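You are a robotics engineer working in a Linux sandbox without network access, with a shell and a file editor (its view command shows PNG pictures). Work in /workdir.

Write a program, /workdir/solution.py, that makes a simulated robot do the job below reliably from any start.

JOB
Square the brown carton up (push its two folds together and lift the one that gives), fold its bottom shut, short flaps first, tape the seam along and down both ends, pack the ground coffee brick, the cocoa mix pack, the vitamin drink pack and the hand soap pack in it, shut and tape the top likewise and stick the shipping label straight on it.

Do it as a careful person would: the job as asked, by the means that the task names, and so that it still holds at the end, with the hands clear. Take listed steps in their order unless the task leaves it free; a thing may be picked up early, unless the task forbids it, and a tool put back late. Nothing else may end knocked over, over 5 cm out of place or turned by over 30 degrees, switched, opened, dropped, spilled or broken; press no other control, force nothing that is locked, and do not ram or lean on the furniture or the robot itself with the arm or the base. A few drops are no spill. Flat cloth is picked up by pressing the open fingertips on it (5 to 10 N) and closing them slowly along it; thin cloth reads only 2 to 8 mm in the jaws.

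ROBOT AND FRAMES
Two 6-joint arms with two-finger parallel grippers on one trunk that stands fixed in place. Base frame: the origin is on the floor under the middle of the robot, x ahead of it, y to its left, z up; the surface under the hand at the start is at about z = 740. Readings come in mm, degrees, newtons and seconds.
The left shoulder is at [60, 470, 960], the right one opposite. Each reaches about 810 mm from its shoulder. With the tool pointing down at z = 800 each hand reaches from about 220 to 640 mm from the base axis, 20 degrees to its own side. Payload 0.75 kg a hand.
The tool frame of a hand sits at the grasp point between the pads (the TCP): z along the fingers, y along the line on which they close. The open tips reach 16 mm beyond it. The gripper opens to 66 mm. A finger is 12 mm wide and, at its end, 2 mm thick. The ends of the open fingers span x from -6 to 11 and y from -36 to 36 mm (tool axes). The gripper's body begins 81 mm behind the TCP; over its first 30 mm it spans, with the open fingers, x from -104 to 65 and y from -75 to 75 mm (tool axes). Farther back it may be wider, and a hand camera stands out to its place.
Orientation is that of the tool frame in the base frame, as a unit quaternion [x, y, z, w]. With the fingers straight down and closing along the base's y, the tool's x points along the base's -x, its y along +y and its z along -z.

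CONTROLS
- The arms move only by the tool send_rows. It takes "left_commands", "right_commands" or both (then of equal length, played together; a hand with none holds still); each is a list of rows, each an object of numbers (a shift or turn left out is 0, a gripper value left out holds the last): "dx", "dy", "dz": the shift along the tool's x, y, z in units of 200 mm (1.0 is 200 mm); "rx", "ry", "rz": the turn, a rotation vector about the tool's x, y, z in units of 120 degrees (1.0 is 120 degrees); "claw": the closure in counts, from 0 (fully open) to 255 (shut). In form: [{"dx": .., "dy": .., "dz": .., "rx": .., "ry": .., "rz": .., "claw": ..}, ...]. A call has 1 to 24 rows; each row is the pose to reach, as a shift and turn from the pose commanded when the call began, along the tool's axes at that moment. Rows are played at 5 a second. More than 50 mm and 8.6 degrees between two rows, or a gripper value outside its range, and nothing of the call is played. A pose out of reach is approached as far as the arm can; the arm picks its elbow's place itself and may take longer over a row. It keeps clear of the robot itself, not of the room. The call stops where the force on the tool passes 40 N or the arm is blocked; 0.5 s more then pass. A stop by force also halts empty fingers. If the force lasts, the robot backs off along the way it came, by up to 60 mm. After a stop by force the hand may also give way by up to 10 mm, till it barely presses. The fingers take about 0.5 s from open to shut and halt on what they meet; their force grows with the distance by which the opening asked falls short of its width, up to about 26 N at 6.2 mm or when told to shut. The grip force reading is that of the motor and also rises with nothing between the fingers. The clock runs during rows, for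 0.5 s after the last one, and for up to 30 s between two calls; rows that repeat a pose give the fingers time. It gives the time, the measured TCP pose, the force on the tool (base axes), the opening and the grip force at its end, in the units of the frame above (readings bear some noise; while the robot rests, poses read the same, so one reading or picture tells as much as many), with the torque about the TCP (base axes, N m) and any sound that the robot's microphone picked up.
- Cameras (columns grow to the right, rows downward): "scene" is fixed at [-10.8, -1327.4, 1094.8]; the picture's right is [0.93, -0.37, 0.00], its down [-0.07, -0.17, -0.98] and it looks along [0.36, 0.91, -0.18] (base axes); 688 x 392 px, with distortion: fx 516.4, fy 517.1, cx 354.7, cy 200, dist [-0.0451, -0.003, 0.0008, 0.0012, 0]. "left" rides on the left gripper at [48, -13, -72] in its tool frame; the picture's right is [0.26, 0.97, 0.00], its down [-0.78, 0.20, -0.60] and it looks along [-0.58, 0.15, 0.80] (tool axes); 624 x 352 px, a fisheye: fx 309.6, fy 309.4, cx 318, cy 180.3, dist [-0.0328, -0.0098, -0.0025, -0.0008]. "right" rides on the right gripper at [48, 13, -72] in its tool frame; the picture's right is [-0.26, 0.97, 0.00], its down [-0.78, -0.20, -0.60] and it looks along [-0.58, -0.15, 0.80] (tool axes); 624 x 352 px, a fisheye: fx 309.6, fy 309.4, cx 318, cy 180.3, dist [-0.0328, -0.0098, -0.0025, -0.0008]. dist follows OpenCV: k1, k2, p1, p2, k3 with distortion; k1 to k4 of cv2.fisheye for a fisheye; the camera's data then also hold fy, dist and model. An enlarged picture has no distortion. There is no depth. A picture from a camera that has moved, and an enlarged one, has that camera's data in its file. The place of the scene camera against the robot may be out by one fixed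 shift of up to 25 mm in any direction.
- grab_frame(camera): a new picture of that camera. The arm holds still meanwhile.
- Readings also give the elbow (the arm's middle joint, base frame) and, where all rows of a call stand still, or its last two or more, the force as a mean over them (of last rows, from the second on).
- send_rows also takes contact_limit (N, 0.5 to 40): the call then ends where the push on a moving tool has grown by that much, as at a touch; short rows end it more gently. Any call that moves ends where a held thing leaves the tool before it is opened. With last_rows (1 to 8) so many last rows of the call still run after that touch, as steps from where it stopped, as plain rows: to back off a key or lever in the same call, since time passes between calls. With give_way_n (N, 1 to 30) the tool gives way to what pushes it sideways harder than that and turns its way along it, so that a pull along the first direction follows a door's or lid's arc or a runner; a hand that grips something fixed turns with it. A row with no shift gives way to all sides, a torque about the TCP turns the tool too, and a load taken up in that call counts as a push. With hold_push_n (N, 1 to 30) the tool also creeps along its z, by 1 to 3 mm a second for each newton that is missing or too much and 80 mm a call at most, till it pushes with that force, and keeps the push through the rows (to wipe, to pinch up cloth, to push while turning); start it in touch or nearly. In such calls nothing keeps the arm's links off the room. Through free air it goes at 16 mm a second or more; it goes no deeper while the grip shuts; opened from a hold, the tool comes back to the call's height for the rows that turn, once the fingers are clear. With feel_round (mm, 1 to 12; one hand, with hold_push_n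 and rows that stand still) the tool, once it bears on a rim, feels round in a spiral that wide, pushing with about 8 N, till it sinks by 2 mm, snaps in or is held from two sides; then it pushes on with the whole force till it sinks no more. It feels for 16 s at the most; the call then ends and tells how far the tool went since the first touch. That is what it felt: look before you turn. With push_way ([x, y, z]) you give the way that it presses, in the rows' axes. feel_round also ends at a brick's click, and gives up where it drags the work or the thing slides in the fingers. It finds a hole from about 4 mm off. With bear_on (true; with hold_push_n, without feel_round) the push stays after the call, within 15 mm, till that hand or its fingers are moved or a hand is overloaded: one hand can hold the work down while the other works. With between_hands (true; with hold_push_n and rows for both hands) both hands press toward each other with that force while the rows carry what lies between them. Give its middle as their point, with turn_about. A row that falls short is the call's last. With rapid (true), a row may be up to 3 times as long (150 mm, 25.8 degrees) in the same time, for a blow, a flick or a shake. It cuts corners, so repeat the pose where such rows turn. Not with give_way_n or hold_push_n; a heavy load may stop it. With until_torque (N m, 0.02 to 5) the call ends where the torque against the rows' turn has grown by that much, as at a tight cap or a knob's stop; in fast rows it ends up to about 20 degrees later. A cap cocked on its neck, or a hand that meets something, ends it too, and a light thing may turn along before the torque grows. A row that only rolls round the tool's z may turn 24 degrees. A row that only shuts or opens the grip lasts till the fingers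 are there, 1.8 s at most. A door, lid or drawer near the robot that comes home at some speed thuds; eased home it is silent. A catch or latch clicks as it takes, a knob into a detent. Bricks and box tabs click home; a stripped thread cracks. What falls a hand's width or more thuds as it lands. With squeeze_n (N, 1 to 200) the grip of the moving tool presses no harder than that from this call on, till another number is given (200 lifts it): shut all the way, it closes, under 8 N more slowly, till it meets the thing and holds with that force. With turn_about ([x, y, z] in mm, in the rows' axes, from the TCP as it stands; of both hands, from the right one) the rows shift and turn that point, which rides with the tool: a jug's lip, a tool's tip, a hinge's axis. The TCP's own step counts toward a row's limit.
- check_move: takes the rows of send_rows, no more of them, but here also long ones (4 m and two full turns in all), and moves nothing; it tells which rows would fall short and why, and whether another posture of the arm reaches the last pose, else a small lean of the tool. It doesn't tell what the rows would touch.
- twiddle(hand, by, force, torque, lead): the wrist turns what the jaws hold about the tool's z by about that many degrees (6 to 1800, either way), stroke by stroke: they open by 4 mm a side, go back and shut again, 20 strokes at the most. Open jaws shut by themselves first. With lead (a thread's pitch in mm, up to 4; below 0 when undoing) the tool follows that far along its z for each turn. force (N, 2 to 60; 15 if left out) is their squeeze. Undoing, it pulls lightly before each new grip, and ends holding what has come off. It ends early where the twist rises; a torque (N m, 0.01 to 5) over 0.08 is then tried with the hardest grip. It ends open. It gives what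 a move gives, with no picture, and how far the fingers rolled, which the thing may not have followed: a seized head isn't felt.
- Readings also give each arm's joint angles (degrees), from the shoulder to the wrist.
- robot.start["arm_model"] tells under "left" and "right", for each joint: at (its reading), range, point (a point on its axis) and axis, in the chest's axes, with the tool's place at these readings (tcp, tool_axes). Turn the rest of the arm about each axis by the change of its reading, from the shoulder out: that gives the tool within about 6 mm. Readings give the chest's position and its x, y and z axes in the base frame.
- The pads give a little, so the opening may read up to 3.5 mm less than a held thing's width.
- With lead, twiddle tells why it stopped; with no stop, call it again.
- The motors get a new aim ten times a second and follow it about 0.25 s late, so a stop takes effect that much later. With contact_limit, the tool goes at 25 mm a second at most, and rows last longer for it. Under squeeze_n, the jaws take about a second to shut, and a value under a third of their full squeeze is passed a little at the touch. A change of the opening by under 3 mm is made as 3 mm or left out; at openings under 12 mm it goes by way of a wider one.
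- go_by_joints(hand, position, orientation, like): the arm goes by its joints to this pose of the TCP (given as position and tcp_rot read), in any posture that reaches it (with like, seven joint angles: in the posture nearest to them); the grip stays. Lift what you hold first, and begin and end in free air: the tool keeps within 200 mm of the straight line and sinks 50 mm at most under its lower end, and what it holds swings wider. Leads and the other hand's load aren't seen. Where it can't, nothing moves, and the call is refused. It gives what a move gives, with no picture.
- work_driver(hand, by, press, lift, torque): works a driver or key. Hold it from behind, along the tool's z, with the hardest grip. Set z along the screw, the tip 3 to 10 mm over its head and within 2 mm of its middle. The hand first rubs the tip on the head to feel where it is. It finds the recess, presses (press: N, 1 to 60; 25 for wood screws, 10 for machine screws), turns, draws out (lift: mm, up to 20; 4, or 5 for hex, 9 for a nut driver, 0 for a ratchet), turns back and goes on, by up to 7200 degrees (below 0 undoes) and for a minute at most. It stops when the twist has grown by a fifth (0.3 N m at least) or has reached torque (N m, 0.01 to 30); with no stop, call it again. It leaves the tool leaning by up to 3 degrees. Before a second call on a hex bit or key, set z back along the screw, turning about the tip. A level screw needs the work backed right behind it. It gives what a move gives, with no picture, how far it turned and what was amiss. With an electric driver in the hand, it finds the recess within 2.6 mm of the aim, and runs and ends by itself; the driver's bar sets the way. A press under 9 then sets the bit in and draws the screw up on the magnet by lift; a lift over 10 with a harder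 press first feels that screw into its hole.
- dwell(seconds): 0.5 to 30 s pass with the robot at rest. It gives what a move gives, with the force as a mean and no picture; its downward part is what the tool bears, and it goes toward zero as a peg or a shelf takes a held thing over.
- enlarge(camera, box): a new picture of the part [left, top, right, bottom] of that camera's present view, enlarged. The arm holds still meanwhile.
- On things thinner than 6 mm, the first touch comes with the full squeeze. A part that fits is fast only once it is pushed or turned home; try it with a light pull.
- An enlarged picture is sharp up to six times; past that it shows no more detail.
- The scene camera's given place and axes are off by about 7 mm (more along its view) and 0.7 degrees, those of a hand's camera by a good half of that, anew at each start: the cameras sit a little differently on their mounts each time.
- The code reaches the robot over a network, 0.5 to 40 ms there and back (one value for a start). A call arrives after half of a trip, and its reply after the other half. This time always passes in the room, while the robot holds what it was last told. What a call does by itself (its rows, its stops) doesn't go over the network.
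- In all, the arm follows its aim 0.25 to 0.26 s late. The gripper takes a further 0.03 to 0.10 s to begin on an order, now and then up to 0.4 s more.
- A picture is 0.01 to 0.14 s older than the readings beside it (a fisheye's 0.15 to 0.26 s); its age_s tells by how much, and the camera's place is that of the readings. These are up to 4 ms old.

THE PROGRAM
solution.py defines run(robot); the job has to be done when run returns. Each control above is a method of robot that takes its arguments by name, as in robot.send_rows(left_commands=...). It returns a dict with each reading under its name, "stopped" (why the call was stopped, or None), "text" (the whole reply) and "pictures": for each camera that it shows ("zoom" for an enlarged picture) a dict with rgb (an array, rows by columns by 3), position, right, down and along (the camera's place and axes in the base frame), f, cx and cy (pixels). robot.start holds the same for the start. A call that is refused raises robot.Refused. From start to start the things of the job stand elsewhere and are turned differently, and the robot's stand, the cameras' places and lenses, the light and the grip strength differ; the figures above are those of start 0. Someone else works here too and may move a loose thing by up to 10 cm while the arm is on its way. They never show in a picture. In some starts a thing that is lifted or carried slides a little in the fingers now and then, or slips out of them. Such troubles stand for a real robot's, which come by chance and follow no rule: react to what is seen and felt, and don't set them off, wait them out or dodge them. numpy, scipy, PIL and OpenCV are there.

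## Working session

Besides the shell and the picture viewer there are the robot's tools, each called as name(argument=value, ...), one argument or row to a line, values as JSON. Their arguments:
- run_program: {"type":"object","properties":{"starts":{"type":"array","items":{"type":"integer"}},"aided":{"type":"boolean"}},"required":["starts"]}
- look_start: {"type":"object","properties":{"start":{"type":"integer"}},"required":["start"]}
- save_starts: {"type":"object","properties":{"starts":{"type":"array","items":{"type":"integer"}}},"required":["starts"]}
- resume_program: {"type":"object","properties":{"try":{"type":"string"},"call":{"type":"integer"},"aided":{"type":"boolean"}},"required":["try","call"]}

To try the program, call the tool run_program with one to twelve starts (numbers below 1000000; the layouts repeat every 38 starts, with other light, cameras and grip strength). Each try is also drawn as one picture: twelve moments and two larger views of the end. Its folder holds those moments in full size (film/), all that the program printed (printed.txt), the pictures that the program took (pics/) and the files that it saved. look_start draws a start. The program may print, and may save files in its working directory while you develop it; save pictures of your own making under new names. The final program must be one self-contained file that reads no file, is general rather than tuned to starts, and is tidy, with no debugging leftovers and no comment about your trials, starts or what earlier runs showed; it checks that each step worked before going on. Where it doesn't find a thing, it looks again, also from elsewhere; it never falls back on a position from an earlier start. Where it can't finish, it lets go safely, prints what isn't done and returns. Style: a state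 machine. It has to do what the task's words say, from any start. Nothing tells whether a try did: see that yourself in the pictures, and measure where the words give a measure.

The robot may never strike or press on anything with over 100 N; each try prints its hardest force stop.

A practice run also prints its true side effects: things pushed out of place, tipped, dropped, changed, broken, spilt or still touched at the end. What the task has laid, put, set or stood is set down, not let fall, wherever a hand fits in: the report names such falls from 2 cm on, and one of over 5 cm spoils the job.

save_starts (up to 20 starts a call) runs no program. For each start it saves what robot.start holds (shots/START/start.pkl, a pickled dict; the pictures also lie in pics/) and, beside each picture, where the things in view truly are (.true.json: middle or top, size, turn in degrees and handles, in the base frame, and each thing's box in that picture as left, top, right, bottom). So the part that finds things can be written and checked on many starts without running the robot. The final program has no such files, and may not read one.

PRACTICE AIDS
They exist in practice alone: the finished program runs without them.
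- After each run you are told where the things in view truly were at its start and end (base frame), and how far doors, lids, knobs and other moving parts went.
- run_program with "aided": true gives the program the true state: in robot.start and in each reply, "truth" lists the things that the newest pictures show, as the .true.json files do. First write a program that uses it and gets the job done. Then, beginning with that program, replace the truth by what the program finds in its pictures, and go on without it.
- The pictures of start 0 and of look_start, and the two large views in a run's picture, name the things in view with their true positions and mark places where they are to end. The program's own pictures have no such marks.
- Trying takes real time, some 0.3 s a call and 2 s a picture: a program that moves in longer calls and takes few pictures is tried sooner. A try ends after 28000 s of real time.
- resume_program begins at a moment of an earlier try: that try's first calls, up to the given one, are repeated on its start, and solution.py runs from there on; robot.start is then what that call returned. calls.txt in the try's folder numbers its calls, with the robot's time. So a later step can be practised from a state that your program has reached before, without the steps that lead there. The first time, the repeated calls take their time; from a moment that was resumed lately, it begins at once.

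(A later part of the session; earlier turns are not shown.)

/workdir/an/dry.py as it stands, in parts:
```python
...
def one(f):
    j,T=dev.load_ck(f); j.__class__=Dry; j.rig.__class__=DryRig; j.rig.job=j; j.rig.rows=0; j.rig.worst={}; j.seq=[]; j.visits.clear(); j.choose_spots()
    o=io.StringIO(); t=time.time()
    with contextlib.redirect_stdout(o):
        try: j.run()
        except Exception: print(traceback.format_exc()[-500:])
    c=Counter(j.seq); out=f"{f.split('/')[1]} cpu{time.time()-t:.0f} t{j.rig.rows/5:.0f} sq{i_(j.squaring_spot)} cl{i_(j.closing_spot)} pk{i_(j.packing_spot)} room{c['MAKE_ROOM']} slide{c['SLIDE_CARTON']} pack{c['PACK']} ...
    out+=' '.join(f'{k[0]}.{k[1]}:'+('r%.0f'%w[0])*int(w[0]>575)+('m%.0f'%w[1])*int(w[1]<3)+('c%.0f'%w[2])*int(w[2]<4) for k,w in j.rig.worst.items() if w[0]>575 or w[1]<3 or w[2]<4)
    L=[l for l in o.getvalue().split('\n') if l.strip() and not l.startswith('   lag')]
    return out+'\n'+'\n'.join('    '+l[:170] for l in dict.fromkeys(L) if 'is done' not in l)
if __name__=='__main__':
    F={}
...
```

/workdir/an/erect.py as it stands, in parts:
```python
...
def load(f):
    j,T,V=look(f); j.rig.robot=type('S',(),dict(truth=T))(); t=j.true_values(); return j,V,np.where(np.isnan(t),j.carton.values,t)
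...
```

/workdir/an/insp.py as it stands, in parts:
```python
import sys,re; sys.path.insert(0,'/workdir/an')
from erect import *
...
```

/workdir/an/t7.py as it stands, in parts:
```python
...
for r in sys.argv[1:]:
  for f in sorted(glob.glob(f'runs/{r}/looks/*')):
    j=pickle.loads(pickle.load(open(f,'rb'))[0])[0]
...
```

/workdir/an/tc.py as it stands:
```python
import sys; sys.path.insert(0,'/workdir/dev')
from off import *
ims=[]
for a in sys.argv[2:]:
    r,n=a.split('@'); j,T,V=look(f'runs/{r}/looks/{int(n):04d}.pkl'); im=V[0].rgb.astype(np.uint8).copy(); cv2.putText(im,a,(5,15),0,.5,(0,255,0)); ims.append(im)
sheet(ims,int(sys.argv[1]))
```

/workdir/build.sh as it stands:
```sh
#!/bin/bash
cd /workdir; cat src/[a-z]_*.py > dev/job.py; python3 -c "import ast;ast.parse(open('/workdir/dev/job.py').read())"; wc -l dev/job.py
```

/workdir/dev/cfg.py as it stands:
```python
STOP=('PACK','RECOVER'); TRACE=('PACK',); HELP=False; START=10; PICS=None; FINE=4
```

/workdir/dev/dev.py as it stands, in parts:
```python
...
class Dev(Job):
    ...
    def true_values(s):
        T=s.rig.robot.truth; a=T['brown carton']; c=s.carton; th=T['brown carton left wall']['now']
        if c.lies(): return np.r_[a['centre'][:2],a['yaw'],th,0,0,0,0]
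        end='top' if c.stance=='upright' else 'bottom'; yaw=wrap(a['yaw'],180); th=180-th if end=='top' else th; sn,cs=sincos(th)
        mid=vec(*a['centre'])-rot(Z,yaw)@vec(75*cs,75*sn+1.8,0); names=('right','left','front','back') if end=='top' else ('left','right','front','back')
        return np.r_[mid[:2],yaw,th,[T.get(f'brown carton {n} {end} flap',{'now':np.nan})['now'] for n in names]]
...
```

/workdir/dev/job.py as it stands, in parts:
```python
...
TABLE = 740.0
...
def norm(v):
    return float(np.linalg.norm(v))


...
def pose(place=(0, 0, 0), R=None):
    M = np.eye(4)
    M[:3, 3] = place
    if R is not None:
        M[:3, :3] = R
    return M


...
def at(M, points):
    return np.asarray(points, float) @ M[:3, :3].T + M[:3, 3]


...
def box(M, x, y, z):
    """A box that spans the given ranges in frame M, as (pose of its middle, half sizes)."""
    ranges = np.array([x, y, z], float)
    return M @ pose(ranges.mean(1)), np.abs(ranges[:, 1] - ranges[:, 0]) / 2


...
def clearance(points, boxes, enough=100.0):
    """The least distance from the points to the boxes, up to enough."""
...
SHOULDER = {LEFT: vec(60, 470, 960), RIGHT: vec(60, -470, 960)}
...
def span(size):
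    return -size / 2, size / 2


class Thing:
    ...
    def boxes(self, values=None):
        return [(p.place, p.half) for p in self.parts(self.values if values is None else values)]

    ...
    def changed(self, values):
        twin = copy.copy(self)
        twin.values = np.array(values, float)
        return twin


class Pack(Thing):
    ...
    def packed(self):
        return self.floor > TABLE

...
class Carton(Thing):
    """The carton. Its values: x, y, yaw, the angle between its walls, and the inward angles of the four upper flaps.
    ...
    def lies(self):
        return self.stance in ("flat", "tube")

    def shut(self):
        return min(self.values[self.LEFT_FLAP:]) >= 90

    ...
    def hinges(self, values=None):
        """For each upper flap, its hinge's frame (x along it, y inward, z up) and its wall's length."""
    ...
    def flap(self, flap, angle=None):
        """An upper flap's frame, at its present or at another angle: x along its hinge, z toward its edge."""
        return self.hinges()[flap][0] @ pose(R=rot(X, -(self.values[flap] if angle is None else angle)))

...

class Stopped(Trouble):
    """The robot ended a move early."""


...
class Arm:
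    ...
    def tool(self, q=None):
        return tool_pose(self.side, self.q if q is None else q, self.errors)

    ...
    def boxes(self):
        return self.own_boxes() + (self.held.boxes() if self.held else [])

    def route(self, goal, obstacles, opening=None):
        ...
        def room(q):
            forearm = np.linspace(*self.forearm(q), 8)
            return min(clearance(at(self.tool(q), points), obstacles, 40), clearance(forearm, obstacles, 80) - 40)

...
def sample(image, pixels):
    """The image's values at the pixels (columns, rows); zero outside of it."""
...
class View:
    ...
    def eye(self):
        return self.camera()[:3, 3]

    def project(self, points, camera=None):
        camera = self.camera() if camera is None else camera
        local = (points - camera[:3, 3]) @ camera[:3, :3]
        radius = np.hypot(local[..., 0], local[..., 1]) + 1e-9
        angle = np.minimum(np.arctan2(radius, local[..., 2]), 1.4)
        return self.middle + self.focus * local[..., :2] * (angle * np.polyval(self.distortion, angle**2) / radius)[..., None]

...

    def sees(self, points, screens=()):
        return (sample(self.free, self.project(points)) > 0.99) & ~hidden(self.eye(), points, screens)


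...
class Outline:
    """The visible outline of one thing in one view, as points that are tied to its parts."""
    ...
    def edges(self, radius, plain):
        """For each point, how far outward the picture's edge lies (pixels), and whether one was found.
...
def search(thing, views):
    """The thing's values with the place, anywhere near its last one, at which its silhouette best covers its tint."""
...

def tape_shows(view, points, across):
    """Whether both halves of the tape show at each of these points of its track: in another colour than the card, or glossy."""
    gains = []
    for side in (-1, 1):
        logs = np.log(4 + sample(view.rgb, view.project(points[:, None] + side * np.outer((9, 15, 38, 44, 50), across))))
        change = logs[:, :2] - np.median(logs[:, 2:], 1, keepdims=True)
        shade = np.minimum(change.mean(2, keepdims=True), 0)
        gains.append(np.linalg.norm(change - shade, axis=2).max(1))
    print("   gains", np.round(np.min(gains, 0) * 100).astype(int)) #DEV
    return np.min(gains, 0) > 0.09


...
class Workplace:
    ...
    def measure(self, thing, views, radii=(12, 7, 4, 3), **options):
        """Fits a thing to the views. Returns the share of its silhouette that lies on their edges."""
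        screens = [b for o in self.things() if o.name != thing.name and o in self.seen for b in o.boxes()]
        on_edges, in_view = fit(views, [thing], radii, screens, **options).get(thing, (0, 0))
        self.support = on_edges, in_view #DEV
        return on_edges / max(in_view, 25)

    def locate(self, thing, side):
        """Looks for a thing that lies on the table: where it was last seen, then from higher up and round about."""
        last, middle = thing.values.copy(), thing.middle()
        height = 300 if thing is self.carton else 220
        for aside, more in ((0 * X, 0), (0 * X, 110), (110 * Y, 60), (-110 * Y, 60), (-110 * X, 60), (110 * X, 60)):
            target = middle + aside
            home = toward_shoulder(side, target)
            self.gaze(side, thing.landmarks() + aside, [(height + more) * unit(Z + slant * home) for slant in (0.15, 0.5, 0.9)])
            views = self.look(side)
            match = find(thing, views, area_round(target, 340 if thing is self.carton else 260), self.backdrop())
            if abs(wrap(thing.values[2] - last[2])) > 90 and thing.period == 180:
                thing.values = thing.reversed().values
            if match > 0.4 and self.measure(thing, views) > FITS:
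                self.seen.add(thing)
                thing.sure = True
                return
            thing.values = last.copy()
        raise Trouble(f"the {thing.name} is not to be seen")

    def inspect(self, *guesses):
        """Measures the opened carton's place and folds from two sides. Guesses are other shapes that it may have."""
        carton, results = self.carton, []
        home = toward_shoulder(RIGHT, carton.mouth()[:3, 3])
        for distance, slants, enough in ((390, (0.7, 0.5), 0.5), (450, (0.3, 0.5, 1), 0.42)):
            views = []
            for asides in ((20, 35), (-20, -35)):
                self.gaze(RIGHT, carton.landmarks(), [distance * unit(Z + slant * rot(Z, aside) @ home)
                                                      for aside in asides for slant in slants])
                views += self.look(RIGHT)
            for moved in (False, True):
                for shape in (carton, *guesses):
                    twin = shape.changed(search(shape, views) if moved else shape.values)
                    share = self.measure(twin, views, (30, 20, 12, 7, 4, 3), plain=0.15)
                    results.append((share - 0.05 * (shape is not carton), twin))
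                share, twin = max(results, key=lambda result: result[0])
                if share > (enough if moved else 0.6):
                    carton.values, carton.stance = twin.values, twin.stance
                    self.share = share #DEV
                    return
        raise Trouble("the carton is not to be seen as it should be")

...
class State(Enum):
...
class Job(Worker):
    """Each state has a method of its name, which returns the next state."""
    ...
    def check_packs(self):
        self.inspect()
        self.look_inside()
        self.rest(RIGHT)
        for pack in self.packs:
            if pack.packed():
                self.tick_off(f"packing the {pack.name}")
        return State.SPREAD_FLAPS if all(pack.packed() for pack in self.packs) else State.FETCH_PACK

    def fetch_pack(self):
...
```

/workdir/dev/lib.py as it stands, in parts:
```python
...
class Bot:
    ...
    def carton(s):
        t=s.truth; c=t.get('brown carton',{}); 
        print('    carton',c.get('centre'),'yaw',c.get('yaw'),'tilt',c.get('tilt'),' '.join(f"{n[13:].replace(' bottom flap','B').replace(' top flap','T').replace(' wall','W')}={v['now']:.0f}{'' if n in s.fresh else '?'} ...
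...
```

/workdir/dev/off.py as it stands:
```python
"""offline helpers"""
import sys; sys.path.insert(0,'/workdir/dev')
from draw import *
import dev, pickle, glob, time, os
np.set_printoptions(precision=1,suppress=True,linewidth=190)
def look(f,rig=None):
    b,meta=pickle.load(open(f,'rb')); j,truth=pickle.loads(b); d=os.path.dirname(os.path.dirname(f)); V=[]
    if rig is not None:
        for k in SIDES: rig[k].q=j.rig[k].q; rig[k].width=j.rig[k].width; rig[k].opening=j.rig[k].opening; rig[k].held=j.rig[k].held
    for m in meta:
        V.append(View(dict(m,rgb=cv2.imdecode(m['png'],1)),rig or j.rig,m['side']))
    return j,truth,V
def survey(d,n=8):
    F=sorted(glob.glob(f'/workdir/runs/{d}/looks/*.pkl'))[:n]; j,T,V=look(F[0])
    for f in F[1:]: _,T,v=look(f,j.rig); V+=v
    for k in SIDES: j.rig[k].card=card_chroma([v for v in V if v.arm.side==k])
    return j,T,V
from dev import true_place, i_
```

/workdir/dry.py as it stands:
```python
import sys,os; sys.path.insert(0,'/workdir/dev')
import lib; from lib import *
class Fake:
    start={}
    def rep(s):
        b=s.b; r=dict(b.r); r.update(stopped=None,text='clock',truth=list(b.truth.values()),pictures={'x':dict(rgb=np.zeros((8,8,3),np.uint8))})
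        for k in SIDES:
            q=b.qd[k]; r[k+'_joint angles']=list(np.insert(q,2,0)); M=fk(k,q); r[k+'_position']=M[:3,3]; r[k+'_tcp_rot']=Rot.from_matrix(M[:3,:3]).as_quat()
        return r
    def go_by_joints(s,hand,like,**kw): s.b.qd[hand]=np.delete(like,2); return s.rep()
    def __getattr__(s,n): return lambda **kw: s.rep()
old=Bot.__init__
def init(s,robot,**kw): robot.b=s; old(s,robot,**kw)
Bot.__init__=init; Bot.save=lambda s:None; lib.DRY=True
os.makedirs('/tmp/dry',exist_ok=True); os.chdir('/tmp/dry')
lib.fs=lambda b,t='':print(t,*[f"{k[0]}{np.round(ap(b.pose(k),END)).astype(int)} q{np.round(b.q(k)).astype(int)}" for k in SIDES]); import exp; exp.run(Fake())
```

```bash
cd /workdir; python3 - <<'P'
import sys; sys.path.insert(0,'an'); from sub import *
sub('i','''        return State.SPREAD_FLAPS if all(pack.packed() for pack in self.packs) else State.FETCH_PACK
''','''        displaced = norm(self.carton.values[:2] - self.packing_spot[:2]) > 35
        return State.SPREAD_FLAPS if displaced or all(pack.packed() for pack in self.packs) else State.FETCH_PACK
''')
P
sed -i "s/c\['PACK'\]/c['FETCH_PACK']/" an/dry.py; sed -i "s/'PACK'/'FETCH_PACK'/" an/sum.py; ./build.sh; cut -c1-150 runs/096_start1/out.txt | sed -n '/STAND_UP/,$p' | head -42
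```

```text
2665 dev/job.py
181 t=309 STAND_UP
  182 r[233,-451,201] lag[196,-293,33] F[2,2,0] w50  T[372,-171,742] yaw -89 tilt 0 lW78
   ! 183 right hand out of reach, approached as far as the arm can: row 2 (row 2: the arm would meet the robot's body; short by 9.0 mm and 
  183 r[235,-412,176] lag[198,-257,10] F[3,-1,2] w50  T[372,-171,742] yaw -89 tilt 0 lW78
STAND_UP: the right arm is not where it was sent
184 t=320 RECOVER
190 t=329 CHECK_SQUARE
  196 insp 0.74 tube [373,-172,-89,78,0,0,0,0] err [1,-1,0,0,0,0,0,0] 
196 t=336 STAND_UP
  197 r[36,-134,205] lag[0,0,34] F[0,0,2] w50  T[372,-171,742] yaw -89 tilt 0 lW78
  198 r[36,-134,171] lag[0,0,0] F[-1,0,2] w50  T[372,-171,742] yaw -89 tilt 0 lW78
  199 r[28,-91,147] lag[1,-1,0] F[3,-1,2] w50  T[372,-171,742] yaw -89 tilt 0 lW78
  200 r[27,-88,151] lag[-1,1,4] F[4,-3,9] w9  T[372,-170,742] yaw -90 tilt 0 bB-4 lW78
  201 r[27,-87,165] lag[-1,0,0] F[0,0,-4] w3  T[365,-169,745] yaw -90 tilt 3 bB-10 lW77
  202 r[-41,-156,93] lag[1,0,-2] F[1,2,-3] w2  T[318,-169,840] yaw -90 tilt 20 lW77
  203 r[-23,-94,123] lag[-7,-18,39] F[-2,-5,-2] w2  T[347,-25,912] yaw -176 tilt 74 lW77
  204 r[-17,-74,82] lag[0,0,-1] F[1,3,0] w2  T[410,-2,901] yaw 162 tilt 86 bB-2 lW77
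  205 r[-17,-75,39] lag[0,-1,-1] F[-1,0,2] w2  T[412,0,866] yaw 162 tilt 90 lW77
  206 r[-16,-76,38] lag[0,-2,-3] F[0,0,1] w44  T[411,-1,866] yaw 162 tilt 90 bB1 lW77
  207 r[-28,-72,99] lag[-1,1,-1] F[0,0,-2] w44  T[411,-1,866] yaw 162 tilt 90 bB1 lW77
207 t=365 CHECK_SQUARE
  213 insp 0.80 uptur [371,-67,-18,77,-2,-2,-1,3] err [0,0,0,0,-2,-2,-1,2] 
213 t=371 SPREAD_FLAPS
  219 insp 0.78 uptur [372,-67,-18,77,-2,-2,-1,2] err [0,0,0,0,-2,-2,-2,1] 
229 t=401 FOLD_SHORT_FLAPS
  235 insp 0.69 uptur [350,-80,-16,84,-3,0,-31,-36] err [-1,0,0,0,-3,0,2,-3] 
242 t=422 FOLD_SHORT_FLAPS
  248 insp 0.81 uptur [351,-80,-18,87,70,2,-33,-35] err [1,0,0,0,2,2,-1,-1] 
255 t=444 FOLD_SHORT_FLAPS
  261 insp 0.77 uptur [391,-107,-22,77,70,65,-33,-35] err [1,0,0,0,2,47,0,-2] 
261 t=452 FOLD_LONG_FLAPS
   lag right [ -2.  -6. -13.]
   lag left [  3.   8. -10.]
   lag span [ 3.  2. 13.]
FOLD_LONG_FLAPS: the long flaps do not go down
280 t=505 RECOVER
288 t=521 FOLD_SHORT_FLAPS
  294 insp 0.57 uptur [351,-66,-10,67,56,68,-29,47] err [2,1,0,0,3,37,3,76] 
294 t=528 FOLD_LONG_FLAPS
   lag right [-1.  2. 22.]
FOLD_LONG_FLAPS: the right long flap does not go down
304 t=551 RECOVER
```

```bash
cd /workdir; python3 - <<'P'
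import sys; sys.path.insert(0,'an'); from sub import *
sub('c','''            return min(clearance(at(self.tool(q), points), obstacles, 40), clearance(forearm, obstacles, 80) - 40)''',
'''            return min(clearance(at(self.tool(q), points), obstacles + TRUNK, 40), clearance(forearm, obstacles, 80) - 40)''')
sub('c','''

class Stopped(''','''TRUNK = [box(np.eye(4), (-400, -70), span(1600), (TABLE, 1500))] + \\
        [box(pose(shoulder), span(150), span(150), (-150, 70)) for shoulder in SHOULDER.values()]


class Stopped(''')
P
./build.sh; echo "STOP=('FOLD_SHORT_FLAPS','RECOVER'); TRACE=('FOLD_SHORT_FLAPS',); HELP=False; START=1; PICS=None; FINE=4" > dev/cfg.py; ls runs/096_start1/ck | grep SHORT
```

```text
2667 dev/job.py
0229_FOLD_SHORT_FLAPS_t401.pkl
0242_FOLD_SHORT_FLAPS_t422.pkl
0255_FOLD_SHORT_FLAPS_t444.pkl
0288_FOLD_SHORT_FLAPS_t521.pkl
0312_FOLD_SHORT_FLAPS_t567.pkl
0335_FOLD_SHORT_FLAPS_t613.pkl
0357_FOLD_SHORT_FLAPS_t660.pkl
```

resume_program(
  try="096_start1",
  call=242,
  aided=true,
)

```text
start 1: the program ran to its end; ended at 452 s after 25 calls; force stops 0; side effects: none; picture: runs/106_start1/film.png
truly, at the start (base frame, mm): brown carton middle [376.0, -158.0, 742.0], turned -96.0 degrees; ground coffee brick middle [384.0, 50.0, 760.0], turned -168.0 degrees; brown carton inside top [331.0, -153.0, 818.0], turned -96.0 degrees; cocoa mix pack middle [295.0, 154.0, 758.0], turned 106.0 degrees; vitamin drink pack middle [415.0, 155.0, 755.0], turned 139.0 degrees; hand soap pack middle [520.0, 242.0, 755.0], turned 55.0 degrees; shipping label middle [534.0, 83.0, 815.0], turned -103.0 degrees; brown carton left wall middle [379.0, -123.0, 748.0], turned to 2.0 degrees (shut 90.0, open 0.0); brown carton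 left top flap middle [464.0, -132.0, 748.0], turned to 0.0 degrees (shut 90.0, open 0.0); brown carton left bottom flap middle [295.0, -114.0, 748.0], turned to 0.0 degrees (shut 90.0, open 0.0); brown carton front top flap middle [464.0, -167.0, 742.0], turned to 0.0 degrees (shut 90.0, open 0.0); brown carton front bottom flap middle [287.0, -148.0, 742.0], turned to 0.0 degrees (shut 90.0, open 0.0); brown carton back wall middle [360.0, -307.0, 751.0], turned to 178.0 degrees (shut 90.0, open 0.0); brown carton back top flap middle [448.0, -316.0, 751.0], turned to 0.0 degrees (shut 90.0, open 0.0); brown carton back bottom flap middle [272.0, -297.0, 751.0], turned to 0.0 degrees (shut 90.0, open 0.0); label feeder middle [560.0, 78.0, 777.0], turned -103.0 degrees
truly, at the end (base frame, mm): brown carton middle [415.0, -20.0, 866.0], turned 163.0 degrees; ground coffee brick middle [312.0, 389.0, 760.0], turned -180.0 degrees; brown carton inside top [393.0, -94.0, 911.0], turned 163.0 degrees; cocoa mix pack middle [554.0, 389.0, 758.0], turned -179.0 degrees; vitamin drink pack middle [433.0, 389.0, 755.0], turned -179.0 degrees; hand soap pack middle [520.0, 242.0, 755.0], turned 55.0 degrees; shipping label middle [534.0, 83.0, 815.0], turned -103.0 degrees; brown carton right bottom flap middle [299.0, -68.0, 941.0], turned to 42.8 degrees (shut 90.0, open 0.0); brown carton back bottom flap middle [344.0, -179.0, 949.0], turned to -33.1 degrees (shut 90.0, open 0.0); brown carton front bottom flap middle [421.0, -1.0, 949.0], turned to -32.4 degrees (shut 90.0, open 0.0); brown carton right wall middle [276.0, -57.0, 866.0], turned to 81.8 degrees (shut 90.0, open 0.0); brown carton left bottom flap middle [457.0, -108.0, 927.0], turned to 68.2 degrees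 (shut 90.0, open 0.0); brown carton back wall middle [350.0, -159.0, 866.0], turned to 98.2 degrees (shut 90.0, open 0.0); brown carton left wall middle [489.0, -123.0, 866.0], turned to 81.8 degrees (shut 90.0, open 0.0); brown carton right top flap middle [276.0, -57.0, 782.0], turned to -0.0 degrees (shut 90.0, open 0.0); brown carton back top flap middle [350.0, -160.0, 778.0], turned to -0.4 degrees (shut 90.0, open 0.0)
truly, parts that move: brown carton left wall turns from 90 (shut) to 0 (open) degrees: 2 at the start, 2 to 135 on the way, 81.8 at the end; brown carton left top flap turns from 90 (shut) to 0 (open) degrees: 0 at the start, 0 to 0 on the way, 0 at the end; brown carton left bottom flap turns from 90 (shut) to 0 (open) degrees: 0 at the start, 0 to 132.5 on the way, 68.2 at the end; brown carton front top flap turns from 90 (shut) to 0 (open) degrees: 0 at the start, 0 to 9.7 on the way, 1.4 at the end; brown carton front bottom flap turns from 90 (shut) to 0 (open) degrees: 0 at the start, -66.5 to 0.1 on the way, -32.4 at the end; brown carton back wall turns from 90 (shut) to 0 (open) degrees: 178 at the start, 45 to 178 on the way, 98.2 at the end; brown carton back top flap turns from 90 (shut) to 0 (open) degrees: 0 at the start, -0.4 to 1.3 on the way, -0.4 at the end; brown carton back bottom flap turns from 90 (shut) to 0 (open) degrees: 0 at the start, -70.3 to 1 on the way, -33.1 at the end
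```

```bash
cd /workdir; cut -c1-150 $(ls -d runs/* | tail -1)/out.txt | sed -n '/insp/,$p'
```

```text
  251 insp 0.81 uptur [351,-80,-18,87,70,2,-33,-34] err [0,0,0,0,2,2,0,-1] 
  252 r[-100,-46,169] lag[3,-56,78] F[1,0,2] w60  T[377,-8,866] yaw 162 tilt 90 bB-33 bT1 fB-32 fT1 lB68 lW87
  253 r[-103,-13,125] lag[1,-23,34] F[0,-1,1] w60  T[377,-8,866] yaw 162 tilt 90 bB-33 bT1 fB-32 fT1 lB68 lW87
  254 r[-106,8,88] lag[-1,-2,-2] F[-1,-1,0] w60  T[377,-8,866] yaw 162 tilt 90 bB-33 bT1 fB-32 fT1 lB68 lW87
  255 r[-110,21,48] lag[0,-2,0] F[0,0,2] w60  T[377,-8,866] yaw 162 tilt 90 bB-33 bT1 fB-32 fT1 lB68 lW87
  256 r[-111,21,47] lag[-1,-1,-1] F[0,0,1] w2  T[372,-4,867] yaw 162 tilt 90 bB-33 bT1 fB-32 fT1 lB68 lW87 rB6
  257 r[-105,21,47] lag[-1,-1,0] F[-2,-3,-1] w2  T[377,-6,867] yaw 163 tilt 90 bB-33 bT1 fB-32 fT1 lB68 lW87 rB6
  258 r[-86,22,42] lag[-25,1,26] F[-3,-5,1] w3  T[380,-6,867] yaw 162 tilt 90 bB-33 bT1 fB-32 fT1 lB68 lW86 rB28
  259 r[-70,22,32] lag[-5,1,11] F[-4,-4,4] w4  T[381,-6,867] yaw 162 tilt 90 bB-33 bT1 fB-32 fT1 lB71 lW87 rB48
  260 r[-66,21,27] lag[0,1,5] F[-4,-4,6] w3  T[381,-5,868] yaw 163 tilt 90 bB-33 bT1 fB-32 fT1 lB86 lW87 rB55
  261 r[-59,14,13] lag[-4,0,41] F[0,4,4] w21  T[391,-15,866] yaw 163 tilt 90 bB-33 bT1 fB-32 lB88 lW88 rB53
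  262 r[-45,15,1] lag[4,2,35] F[-1,3,9] w47  T[402,-17,866] yaw 162 tilt 90 bB-33 fB-32 fT2 lB68 lW88 rB54
  263 r[-41,20,2] lag[3,6,37] F[2,0,21] w52  T[401,-12,868] yaw 162 tilt 90 bB-33 fB-32 fT6 lB68 lW87 rB80
  264 r[-46,25,1] lag[-3,11,36] F[0,0,31] w52  T[398,-5,871] yaw 162 tilt 90 bB-33 fB-32 fT10 lB68 lW87 rB81
  265 r[-35,14,16] lag[-1,1,-83] F[0,-2,-2] w50  T[415,-20,866] yaw 163 tilt 90 bB-33 fB-32 fT1 lB68 lW82 rB44
  266 r[-34,12,69] lag[0,-1,-30] F[0,1,-3] w50  T[415,-20,866] yaw 163 tilt 90 bB-33 fB-32 fT1 lB68 lW82 rB43
  267 r[-34,11,99] lag[0,-1,0] F[0,2,-2] w50  T[415,-20,866] yaw 163 tilt 90 bB-33 fB-32 fT1 lB68 lW82 rB43
267 t=452 FOLD_SHORT_FLAPS
```

```bash
cd /workdir; cat > an/fl.py <<'P'
import sys; sys.path.insert(0,'/workdir/dev')
from off import *
def pairs(r):
    F=sorted(glob.glob(f'runs/{r}/looks/*')); L=[int(l.split()[0]) for l in open(f'runs/{r}/out.txt') if ' insp ' in l]
    for n in L:
        i=[k for k,f in enumerate(F) if int(f[-8:-4])==n][0]; yield n,F[i-1],F[i]
def data(r):
    for n,f1,f2 in pairs(r):
        j=pickle.loads(pickle.load(open(f2,'rb'))[0])[0]
        if j.carton.lies() or j.carton.shut(): continue
        j,T,V=look(f1); _,T,v=look(f2,j.rig); V+=v; j.rig.robot=type('S',(),dict(truth=T)); yield n,j,V,j.true_values()
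def scan(c,flap,V,angles):
    S=[]
    for a in angles:
        tw=c.changed(c.values); tw.values[flap]=a; good=tot=0
        for v in V:
            o=Outline(v,tw,[],6); m=o.owner==3*(flap-4)+1
            if not m.any(): continue
            for k in ('pixels','normals'): setattr(o,k,getattr(o,k)[m])
            off,f=o.edges(3,0.5); g=(f&(np.abs(off)<2)); good+=g.sum(); tot+=m.sum()
        S.append((good,tot))
    return np.array(S)
if __name__=='__main__':
  A=np.arange(-20,96,4)
  for r in sys.argv[1:]:
    for n,j,V,t in data(r):
        c=j.carton; tw=c.changed(c.values); sh=Job.measure(j,tw,V,(30,20,12,7,4,3),plain=0.15)
        if sh<0.55: tw=c.changed(search(c,V)); sh=Job.measure(j,tw,V,(30,20,12,7,4,3),plain=0.15)
        o=''
        for fl in (4,5):
            S=scan(tw,fl,V,A); s=S[:,0]/(S[:,1]+10); b=s.argmax(); far=np.abs(A-A[b])>14
            o+=' | true %3.0f fit %3.0f scan %3d %.2f next %3d %.2f'%(t[fl],tw.values[fl],A[b],s[b],A[far][s[far].argmax()],s[far].max())
        print(r[4:],n,'%.2f'%sh,o,flush=True)
P
time python3 an/fl.py 096_start1 096_start10
```

```text
start1 213 0.80  | true   0 fit  -2 scan  -4 0.70 next  28 0.61 | true  -0 fit  -2 scan   0 0.69 next -20 0.54
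start1 219 0.78  | true   0 fit  -2 scan  -4 0.71 next  32 0.55 | true  -0 fit  -2 scan   0 0.68 next -16 0.53
start1 235 0.69  | true   0 fit  -3 scan  -4 0.72 next  36 0.62 | true  -0 fit   0 scan   0 0.79 next  80 0.60
start1 248 0.81  | true  68 fit  70 scan  68 0.82 next  88 0.56 | true  -0 fit   2 scan   0 0.59 next  92 0.47
start1 261 0.77  | true  68 fit  70 scan  72 0.81 next  88 0.63 | true  18 fit  65 scan  64 0.56 next -20 0.54
start1 294 0.42  | true  53 fit  96 scan  48 0.28 next  32 0.27 | true  31 fit  82 scan  84 0.39 next   8 0.34
start1 318 0.59  | true  63 fit  65 scan  92 0.77 next  64 0.76 | true  34 fit  81 scan  36 0.82 next  64 0.53
start1 341 0.54  | true  68 fit  95 scan -20 0.00 next  -4 0.00 | true  36 fit 102 scan  84 0.50 next   0 0.45
start1 364 0.53  | true  64 fit 103 scan  64 0.83 next  84 0.64 | true  35 fit 128 scan  36 0.83 next  52 0.59
start10 204 0.77  | true   0 fit  -4 scan  -4 0.63 next  36 0.56 | true  -0 fit   0 scan   0 0.76 next  20 0.62
start10 210 0.80  | true   0 fit  -3 scan  -4 0.63 next  36 0.62 | true  -0 fit  -1 scan  -4 0.74 next  72 0.48
start10 227 0.72  | true   0 fit  -3 scan  -4 0.61 next  36 0.53 | true  -0 fit  -2 scan   0 0.70 next  80 0.47
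start10 240 0.80  | true  68 fit  70 scan  72 0.84 next  88 0.63 | true  -0 fit  -3 scan   0 0.62 next  80 0.52
start10 253 0.79  | true  68 fit  71 scan  72 0.85 next  88 0.59 | true  72 fit  72 scan  72 0.93 next  -4 0.50
start10 646 0.84  | true   0 fit  -1 scan   0 0.75 next  36 0.56 | true  -0 fit  -1 scan   0 0.84 next  20 0.57
start10 652 0.81  | true   0 fit  -1 scan   0 0.71 next  36 0.52 | true  -0 fit  -1 scan   0 0.81 next  20 0.58
start10 670 0.75  | true   0 fit  -3 scan  -4 0.75 next -20 0.60 | true  -0 fit  -4 scan   0 0.70 next -16 0.53
start10 711 0.63  | true  -1 fit  -2 scan  -4 0.80 next -20 0.60 | true  -0 fit  -9 scan  -4 0.70 next -20 0.52
start10 746 0.61  | true  -1 fit  -2 scan  -4 0.73 next  84 0.59 | true  -0 fit -21 scan   0 0.76 next -20 0.55
start10 776 0.61  | true  -1 fit  -2 scan  -4 0.75 next  80 0.63 | true  -0 fit -22 scan  -4 0.70 next -20 0.53
start10 811 0.63  | true  -1 fit  -2 scan  -4 0.74 next  80 0.62 | true  -0 fit -22 scan  -4 0.72 next -20 0.55
start10 847 0.60  | true  -1 fit  -2 scan  -4 0.77 next  80 0.60 | true  -0 fit -21 scan   0 0.74 next -20 0.56
real	0m29.788s
user	0m29.645s
sys	0m0.320s
```

```bash
cd /workdir; python3 an/tc.py 2 096_start1@258 096_start1@261 096_start1@291 096_start1@294
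```

```text
(no output)
```

View /workdir/pics/s.png

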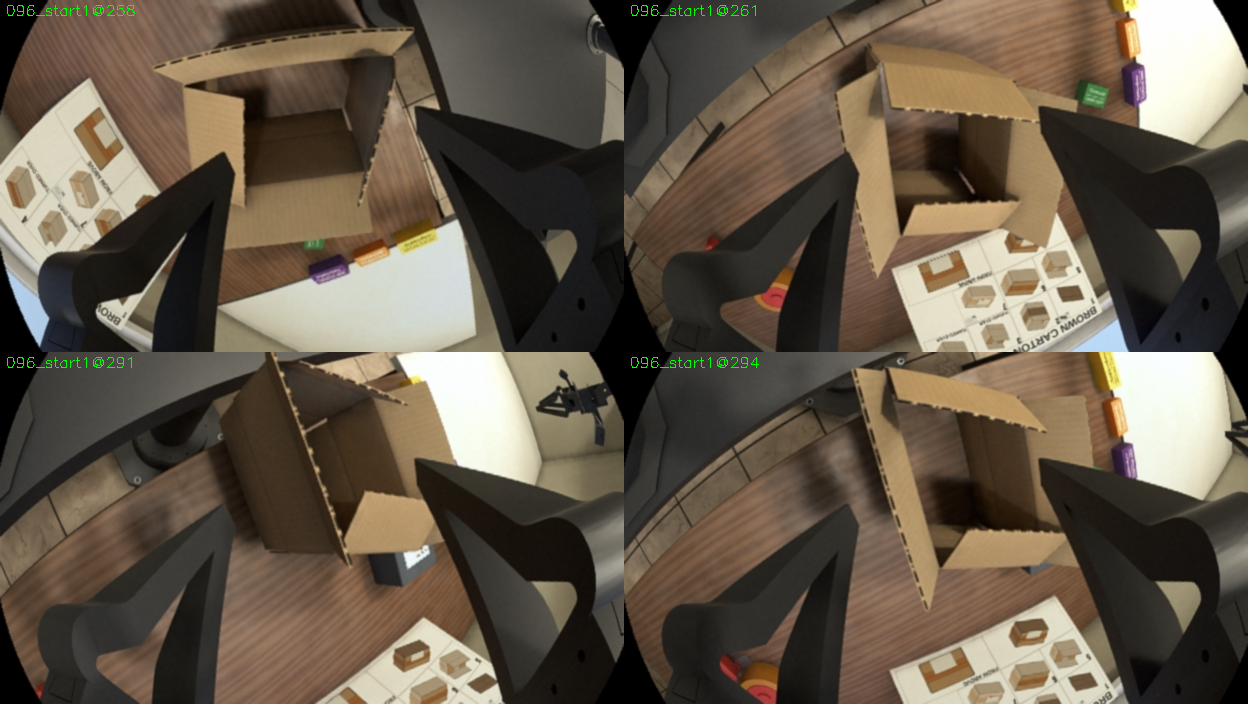

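```bash
cd /workdir; cat > an/fl2.py <<'P'
import sys; sys.path.insert(0,'/workdir/dev'); sys.path.insert(0,'/workdir/an')
from fl import *
def sharp(v):
    L=np.log(v.rgb+25); g=np.sqrt((cv2.Sobel(L,-1,1,0)**2+cv2.Sobel(L,-1,0,1)**2).mean(2))/8
    return cv2.GaussianBlur(np.minimum(g/0.12,1),(0,0),0.8)
def scan2(c,flap,V,E,angles):
    half=c.hinges()[flap][1]/2-3; rim=np.array([(x,0,76) for x in np.arange(-half,half,3)]+[(s*half,0,z) for s in (-1,1) for z in range(30,76,5)])
    B=c.boxes(); screens=[b for i,b in enumerate(B) if i!=3*(flap-4)+1 and not (i%3==1 and i<6)]
    P=np.array([at(c.flap(flap,a),rim) for a in angles]); S=[]
    for v,e in zip(V,E):
        m=v.sees(P.reshape(-1,3),screens).reshape(P.shape[:2]); S.append(((sample(e,v.project(P))*m).sum(1)+0.3*15)/(m.sum(1)+15))
    return np.sqrt(np.prod(S,0))
A=np.arange(-20,96,2); cache='/tmp/fl.pkl'; D=pickle.load(open(cache,'rb')) if os.path.exists(cache) else {}
bad=0;N=0
for r in sys.argv[1:]:
    for n,j,V,t in data(r):
        c=j.carton
        if (r,n) not in D:
            tw=c.changed(c.values); sh=Job.measure(j,tw,V,(30,20,12,7,4,3),plain=0.15)
            if sh<0.55: tw=c.changed(search(c,V)); sh=Job.measure(j,tw,V,(30,20,12,7,4,3),plain=0.15)
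            D[r,n]=tw.values,sh,[v.jitter for v in V]
        tw=c.changed(D[r,n][0]); sh=D[r,n][1]; o=''; show=False
        for v,jt in zip(V,D[r,n][2]): v.jitter=jt
        E=[sharp(v) for v in V]
        for fl in (4,5):
            s=scan2(tw,fl,V,E,A); b=s.argmax(); far=np.abs(A-A[b])>14; N+=1
            show|=abs(A[b]-t[fl])>8 or s[b]-s[far].max()<0.1 or abs(tw.values[fl]-t[fl])>8
            o+=' | true %3.0f fit %3.0f scan %3d %.2f next %3d %.2f'%(t[fl],tw.values[fl],A[b],s[b],A[far][s[far].argmax()],s[far].max())
        if show: print(r[4:],n,'%.2f'%sh,o,flush=True)
pickle.dump(D,open(cache,'wb')); print(N)
P
time python3 an/fl2.py 096_start1 096_start10 096_start2 096_start3 096_start5 096_start9 096_start11 096_start12
```

```text
start1 261 0.77  | true  68 fit  70 scan  68 0.78 next  18 0.44 | true  18 fit  65 scan  18 0.70 next  62 0.33
start1 294 0.42  | true  53 fit  96 scan -20 0.34 next  48 0.31 | true  31 fit  82 scan  80 0.39 next   8 0.26
start1 318 0.59  | true  63 fit  65 scan  64 0.73 next  94 0.38 | true  34 fit  81 scan  34 0.74 next  10 0.31
start1 341 0.54  | true  68 fit  95 scan -20 0.30 next  -4 0.30 | true  36 fit 102 scan -10 0.36 next  70 0.36
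start1 364 0.53  | true  64 fit 103 scan  64 0.68 next  94 0.37 | true  35 fit 128 scan  36 0.68 next  70 0.24
start10 711 0.63  | true  -1 fit  -2 scan  -2 0.54 next  72 0.34 | true  -0 fit  -9 scan   0 0.68 next -18 0.38
start10 746 0.61  | true  -1 fit  -2 scan   0 0.57 next  78 0.36 | true  -0 fit -21 scan   0 0.68 next -20 0.42
start10 776 0.61  | true  -1 fit  -2 scan   0 0.57 next  78 0.36 | true  -0 fit -22 scan   0 0.69 next -20 0.42
start10 811 0.63  | true  -1 fit  -2 scan   0 0.57 next  78 0.36 | true  -0 fit -22 scan   0 0.68 next -20 0.43
start10 847 0.60  | true  -1 fit  -2 scan  -2 0.57 next  78 0.36 | true  -0 fit -21 scan   0 0.68 next -20 0.43
start12 595 0.64  | true  -0 fit  -2 scan   0 0.60 next  78 0.52 | true   0 fit   2 scan   0 0.72 next  84 0.54
172
real	0m41.319s
user	0m40.431s
sys	0m1.099s
```

```bash
cd /workdir; python3 - <<'P'
import sys; sys.path.insert(0,'an'); from sub import *
sub('d','''def tape_shows(''','''def scanned_flaps(carton, views):
    """The standing carton's values, with each upper flap at the angle at which its free edges show best."""
    twin, angles = carton.changed(carton.values), np.arange(-64, 96, 2)
    for flap in (Carton.LEFT_FLAP, Carton.RIGHT_FLAP, Carton.FAR, Carton.NEAR):
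        half, boxes = twin.hinges()[flap][1] / 2 - 3, twin.boxes()
        rim = [(x, 0, Carton.FLAP) for x in np.arange(-half, half, 3)]
        rim += [(x, 0, z) for x in (-half, half) for z in range(30, Carton.FLAP, 5)]
        points = np.array([at(twin.flap(flap, angle), rim) for angle in angles])
        screens, scores = boxes[::3] + (boxes[7::3] if flap < Carton.LEFT_FLAP else []), 1
        for view in views:
            shown = view.sees(points.reshape(-1, 3), screens).reshape(len(angles), -1)
            scores *= ((sample(view.contrast(), view.project(points)) * shown).sum(1) + 4.5) / (shown.sum(1) + 15)
        best, present = scores.argmax(), np.abs(angles - twin.values[flap]) < 8
        if scores[best] > max(0.45 ** len(views), 1.3 * scores[present].max(initial=0)):
            twin.values[flap] = angles[best]
    return twin.values


def tape_shows(''')
sub('d','''    def sees(self''','''    def contrast(self):
        """How sharply the picture changes at each pixel, 0 to 1."""
        if "contrast" not in self.tints:
            logs = np.log(self.rgb + 25)
            slope = np.sqrt((cv2.Sobel(logs, -1, 1, 0) ** 2 + cv2.Sobel(logs, -1, 0, 1) ** 2).mean(2))
            self.tints["contrast"] = cv2.GaussianBlur(np.minimum(slope, 1), (0, 0), 0.8)
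        return self.tints["contrast"]

    def sees(self''')
sub('f','''                    share = self.measure(twin, views, (30, 20, 12, 7, 4, 3), plain=0.15)
''','''                    share = self.measure_carton(twin, views)
''')
sub('f','''    def locate(self''','''    def measure_carton(self, carton, views):
        """Fits the carton to the views, and once more if a flap turns out to stand at quite another angle."""
        share = self.measure(carton, views, (30, 20, 12, 7, 4, 3), plain=0.15)
        if not carton.lies() and not carton.shut():
            values = scanned_flaps(carton, views)
            if (values != carton.values).any():
                carton.values = values
                share = self.measure(carton, views, plain=0.15)
        return share

    def locate(self''')
P
./build.sh; cat > an/fl3.py <<'P'
import sys; sys.path.insert(0,'/workdir/dev'); sys.path.insert(0,'/workdir/an')
from fl import *
D=pickle.load(open('/tmp/fl.pkl','rb'))
for r in sys.argv[1:]:
    for n,j,V,t in data(r):
        tw=j.carton.changed(D[r,n][0])
        for v,jt in zip(V,D[r,n][2]): v.jitter=jt
        t0=time.time(); val=scanned_flaps(tw,V); dt=time.time()-t0
        if (val!=tw.values).any() or np.nanmax(np.abs(val-t)[4:])>10:
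            a=tw.values.copy(); tw.values=val; sh=Job.measure(j,tw,V,plain=0.15); print(r[4:],n,'true',i_(np.nan_to_num(t)),'fit',i_(a[4:]),'scan',i_(val[4:]),'refit',i_(tw.values),'%.2f->%.2f'%(D[r,n][1],sh),'%.1fs'%dt)
P
time python3 an/fl3.py 096_start1 096_start10 096_start2 096_start3 096_start5 096_start9 096_start11 096_start12
```

```text
2703 dev/job.py
start1 261 true [390,-106,-22,77,68,18,-32,-33] fit [70,65,-33,-35] scan [70,18,-33,-35] refit [391,-107,-22,77,70,17,-33,-35] 0.77->0.84 0.2s
start1 294 true [350,-67,-10,67,53,31,-32,-29] fit [96,82,57,44] scan [96,82,57,44] refit [425,65,-10,73,96,79,56,36] 0.42->0.53 0.2s
start1 318 true [319,-58,-9,72,63,34,-33,-34] fit [65,81,-31,56] scan [65,34,-31,-36] refit [320,-58,-8,72,65,35,-35,-37] 0.59->0.83 0.2s
start1 341 true [312,-27,8,78,68,36,-32,-25] fit [95,102,-47,25] scan [95,102,-47,25] refit [327,124,5,76,95,106,-50,26] 0.54->0.46 0.2s
start1 364 true [307,8,5,82,64,35,-24,-18] fit [103,128,-25,31] scan [64,36,-25,-18] refit [308,10,5,82,65,37,-25,-20] 0.53->0.86 0.2s
start10 711 true [352,-45,-12,93,-1,0,-32,-31] fit [-2,-9,-33,-34] scan [-2,0,-33,-34] refit [353,-48,-12,92,-3,0,-33,-34] 0.63->0.73 0.2s
start10 746 true [352,-45,-12,93,-1,0,-32,-31] fit [-2,-21,-31,-35] scan [-2,0,-31,-35] refit [353,-49,-12,92,-2,0,-32,-35] 0.61->0.77 0.2s
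start10 776 true [352,-45,-12,93,-1,0,-32,-31] fit [-2,-22,-31,-35] scan [-2,0,-31,-35] refit [353,-48,-12,92,-2,-1,-31,-35] 0.61->0.75 0.2s
start10 811 true [352,-45,-12,93,-1,0,-32,-31] fit [-2,-22,-31,-35] scan [-2,0,-31,-35] refit [353,-48,-12,92,-2,-1,-32,-35] 0.63->0.74 0.2s
start10 847 true [352,-45,-12,93,-1,0,-32,-31] fit [-2,-21,-31,-35] scan [-2,0,-31,-35] refit [353,-48,-12,92,-2,0,-32,-35] 0.60->0.75 0.2s
real	0m27.132s
user	0m27.155s
sys	0m0.220s
```

```bash
cd /workdir; ls; cat dev/cfg.py; wc -l src/*.py; cat build.sh; cat solution.py
```

```text
an
build.sh
dev
dry.py
old
pics
runs
sh.sh
sheet.py
shots
showtrue.py
solution.py
src
start0
vs.sh
STOP=('FOLD_SHORT_FLAPS','RECOVER'); TRACE=('FOLD_SHORT_FLAPS',); HELP=False; START=1; PICS=None; FINE=4
   284 src/a_geometry.py
   265 src/b_things.py
   334 src/c_rig.py
   409 src/d_sight.py
   184 src/e_ways.py
   212 src/f_job.py
   236 src/g_plan.py
   435 src/h_skills.py
   344 src/i_job.py
  2703 total
#!/bin/bash
cd /workdir; cat src/[a-z]_*.py > dev/job.py; python3 -c "import ast;ast.parse(open('/workdir/dev/job.py').read())"; wc -l dev/job.py
import sys
sys.path.insert(0,'/workdir/dev')
def run(robot):
    import exp, contextlib, traceback
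    with open('out.txt','w') as f, contextlib.redirect_stdout(f):
        try: exp.run(robot)
        except Exception: print(traceback.format_exc()[-900:])
```

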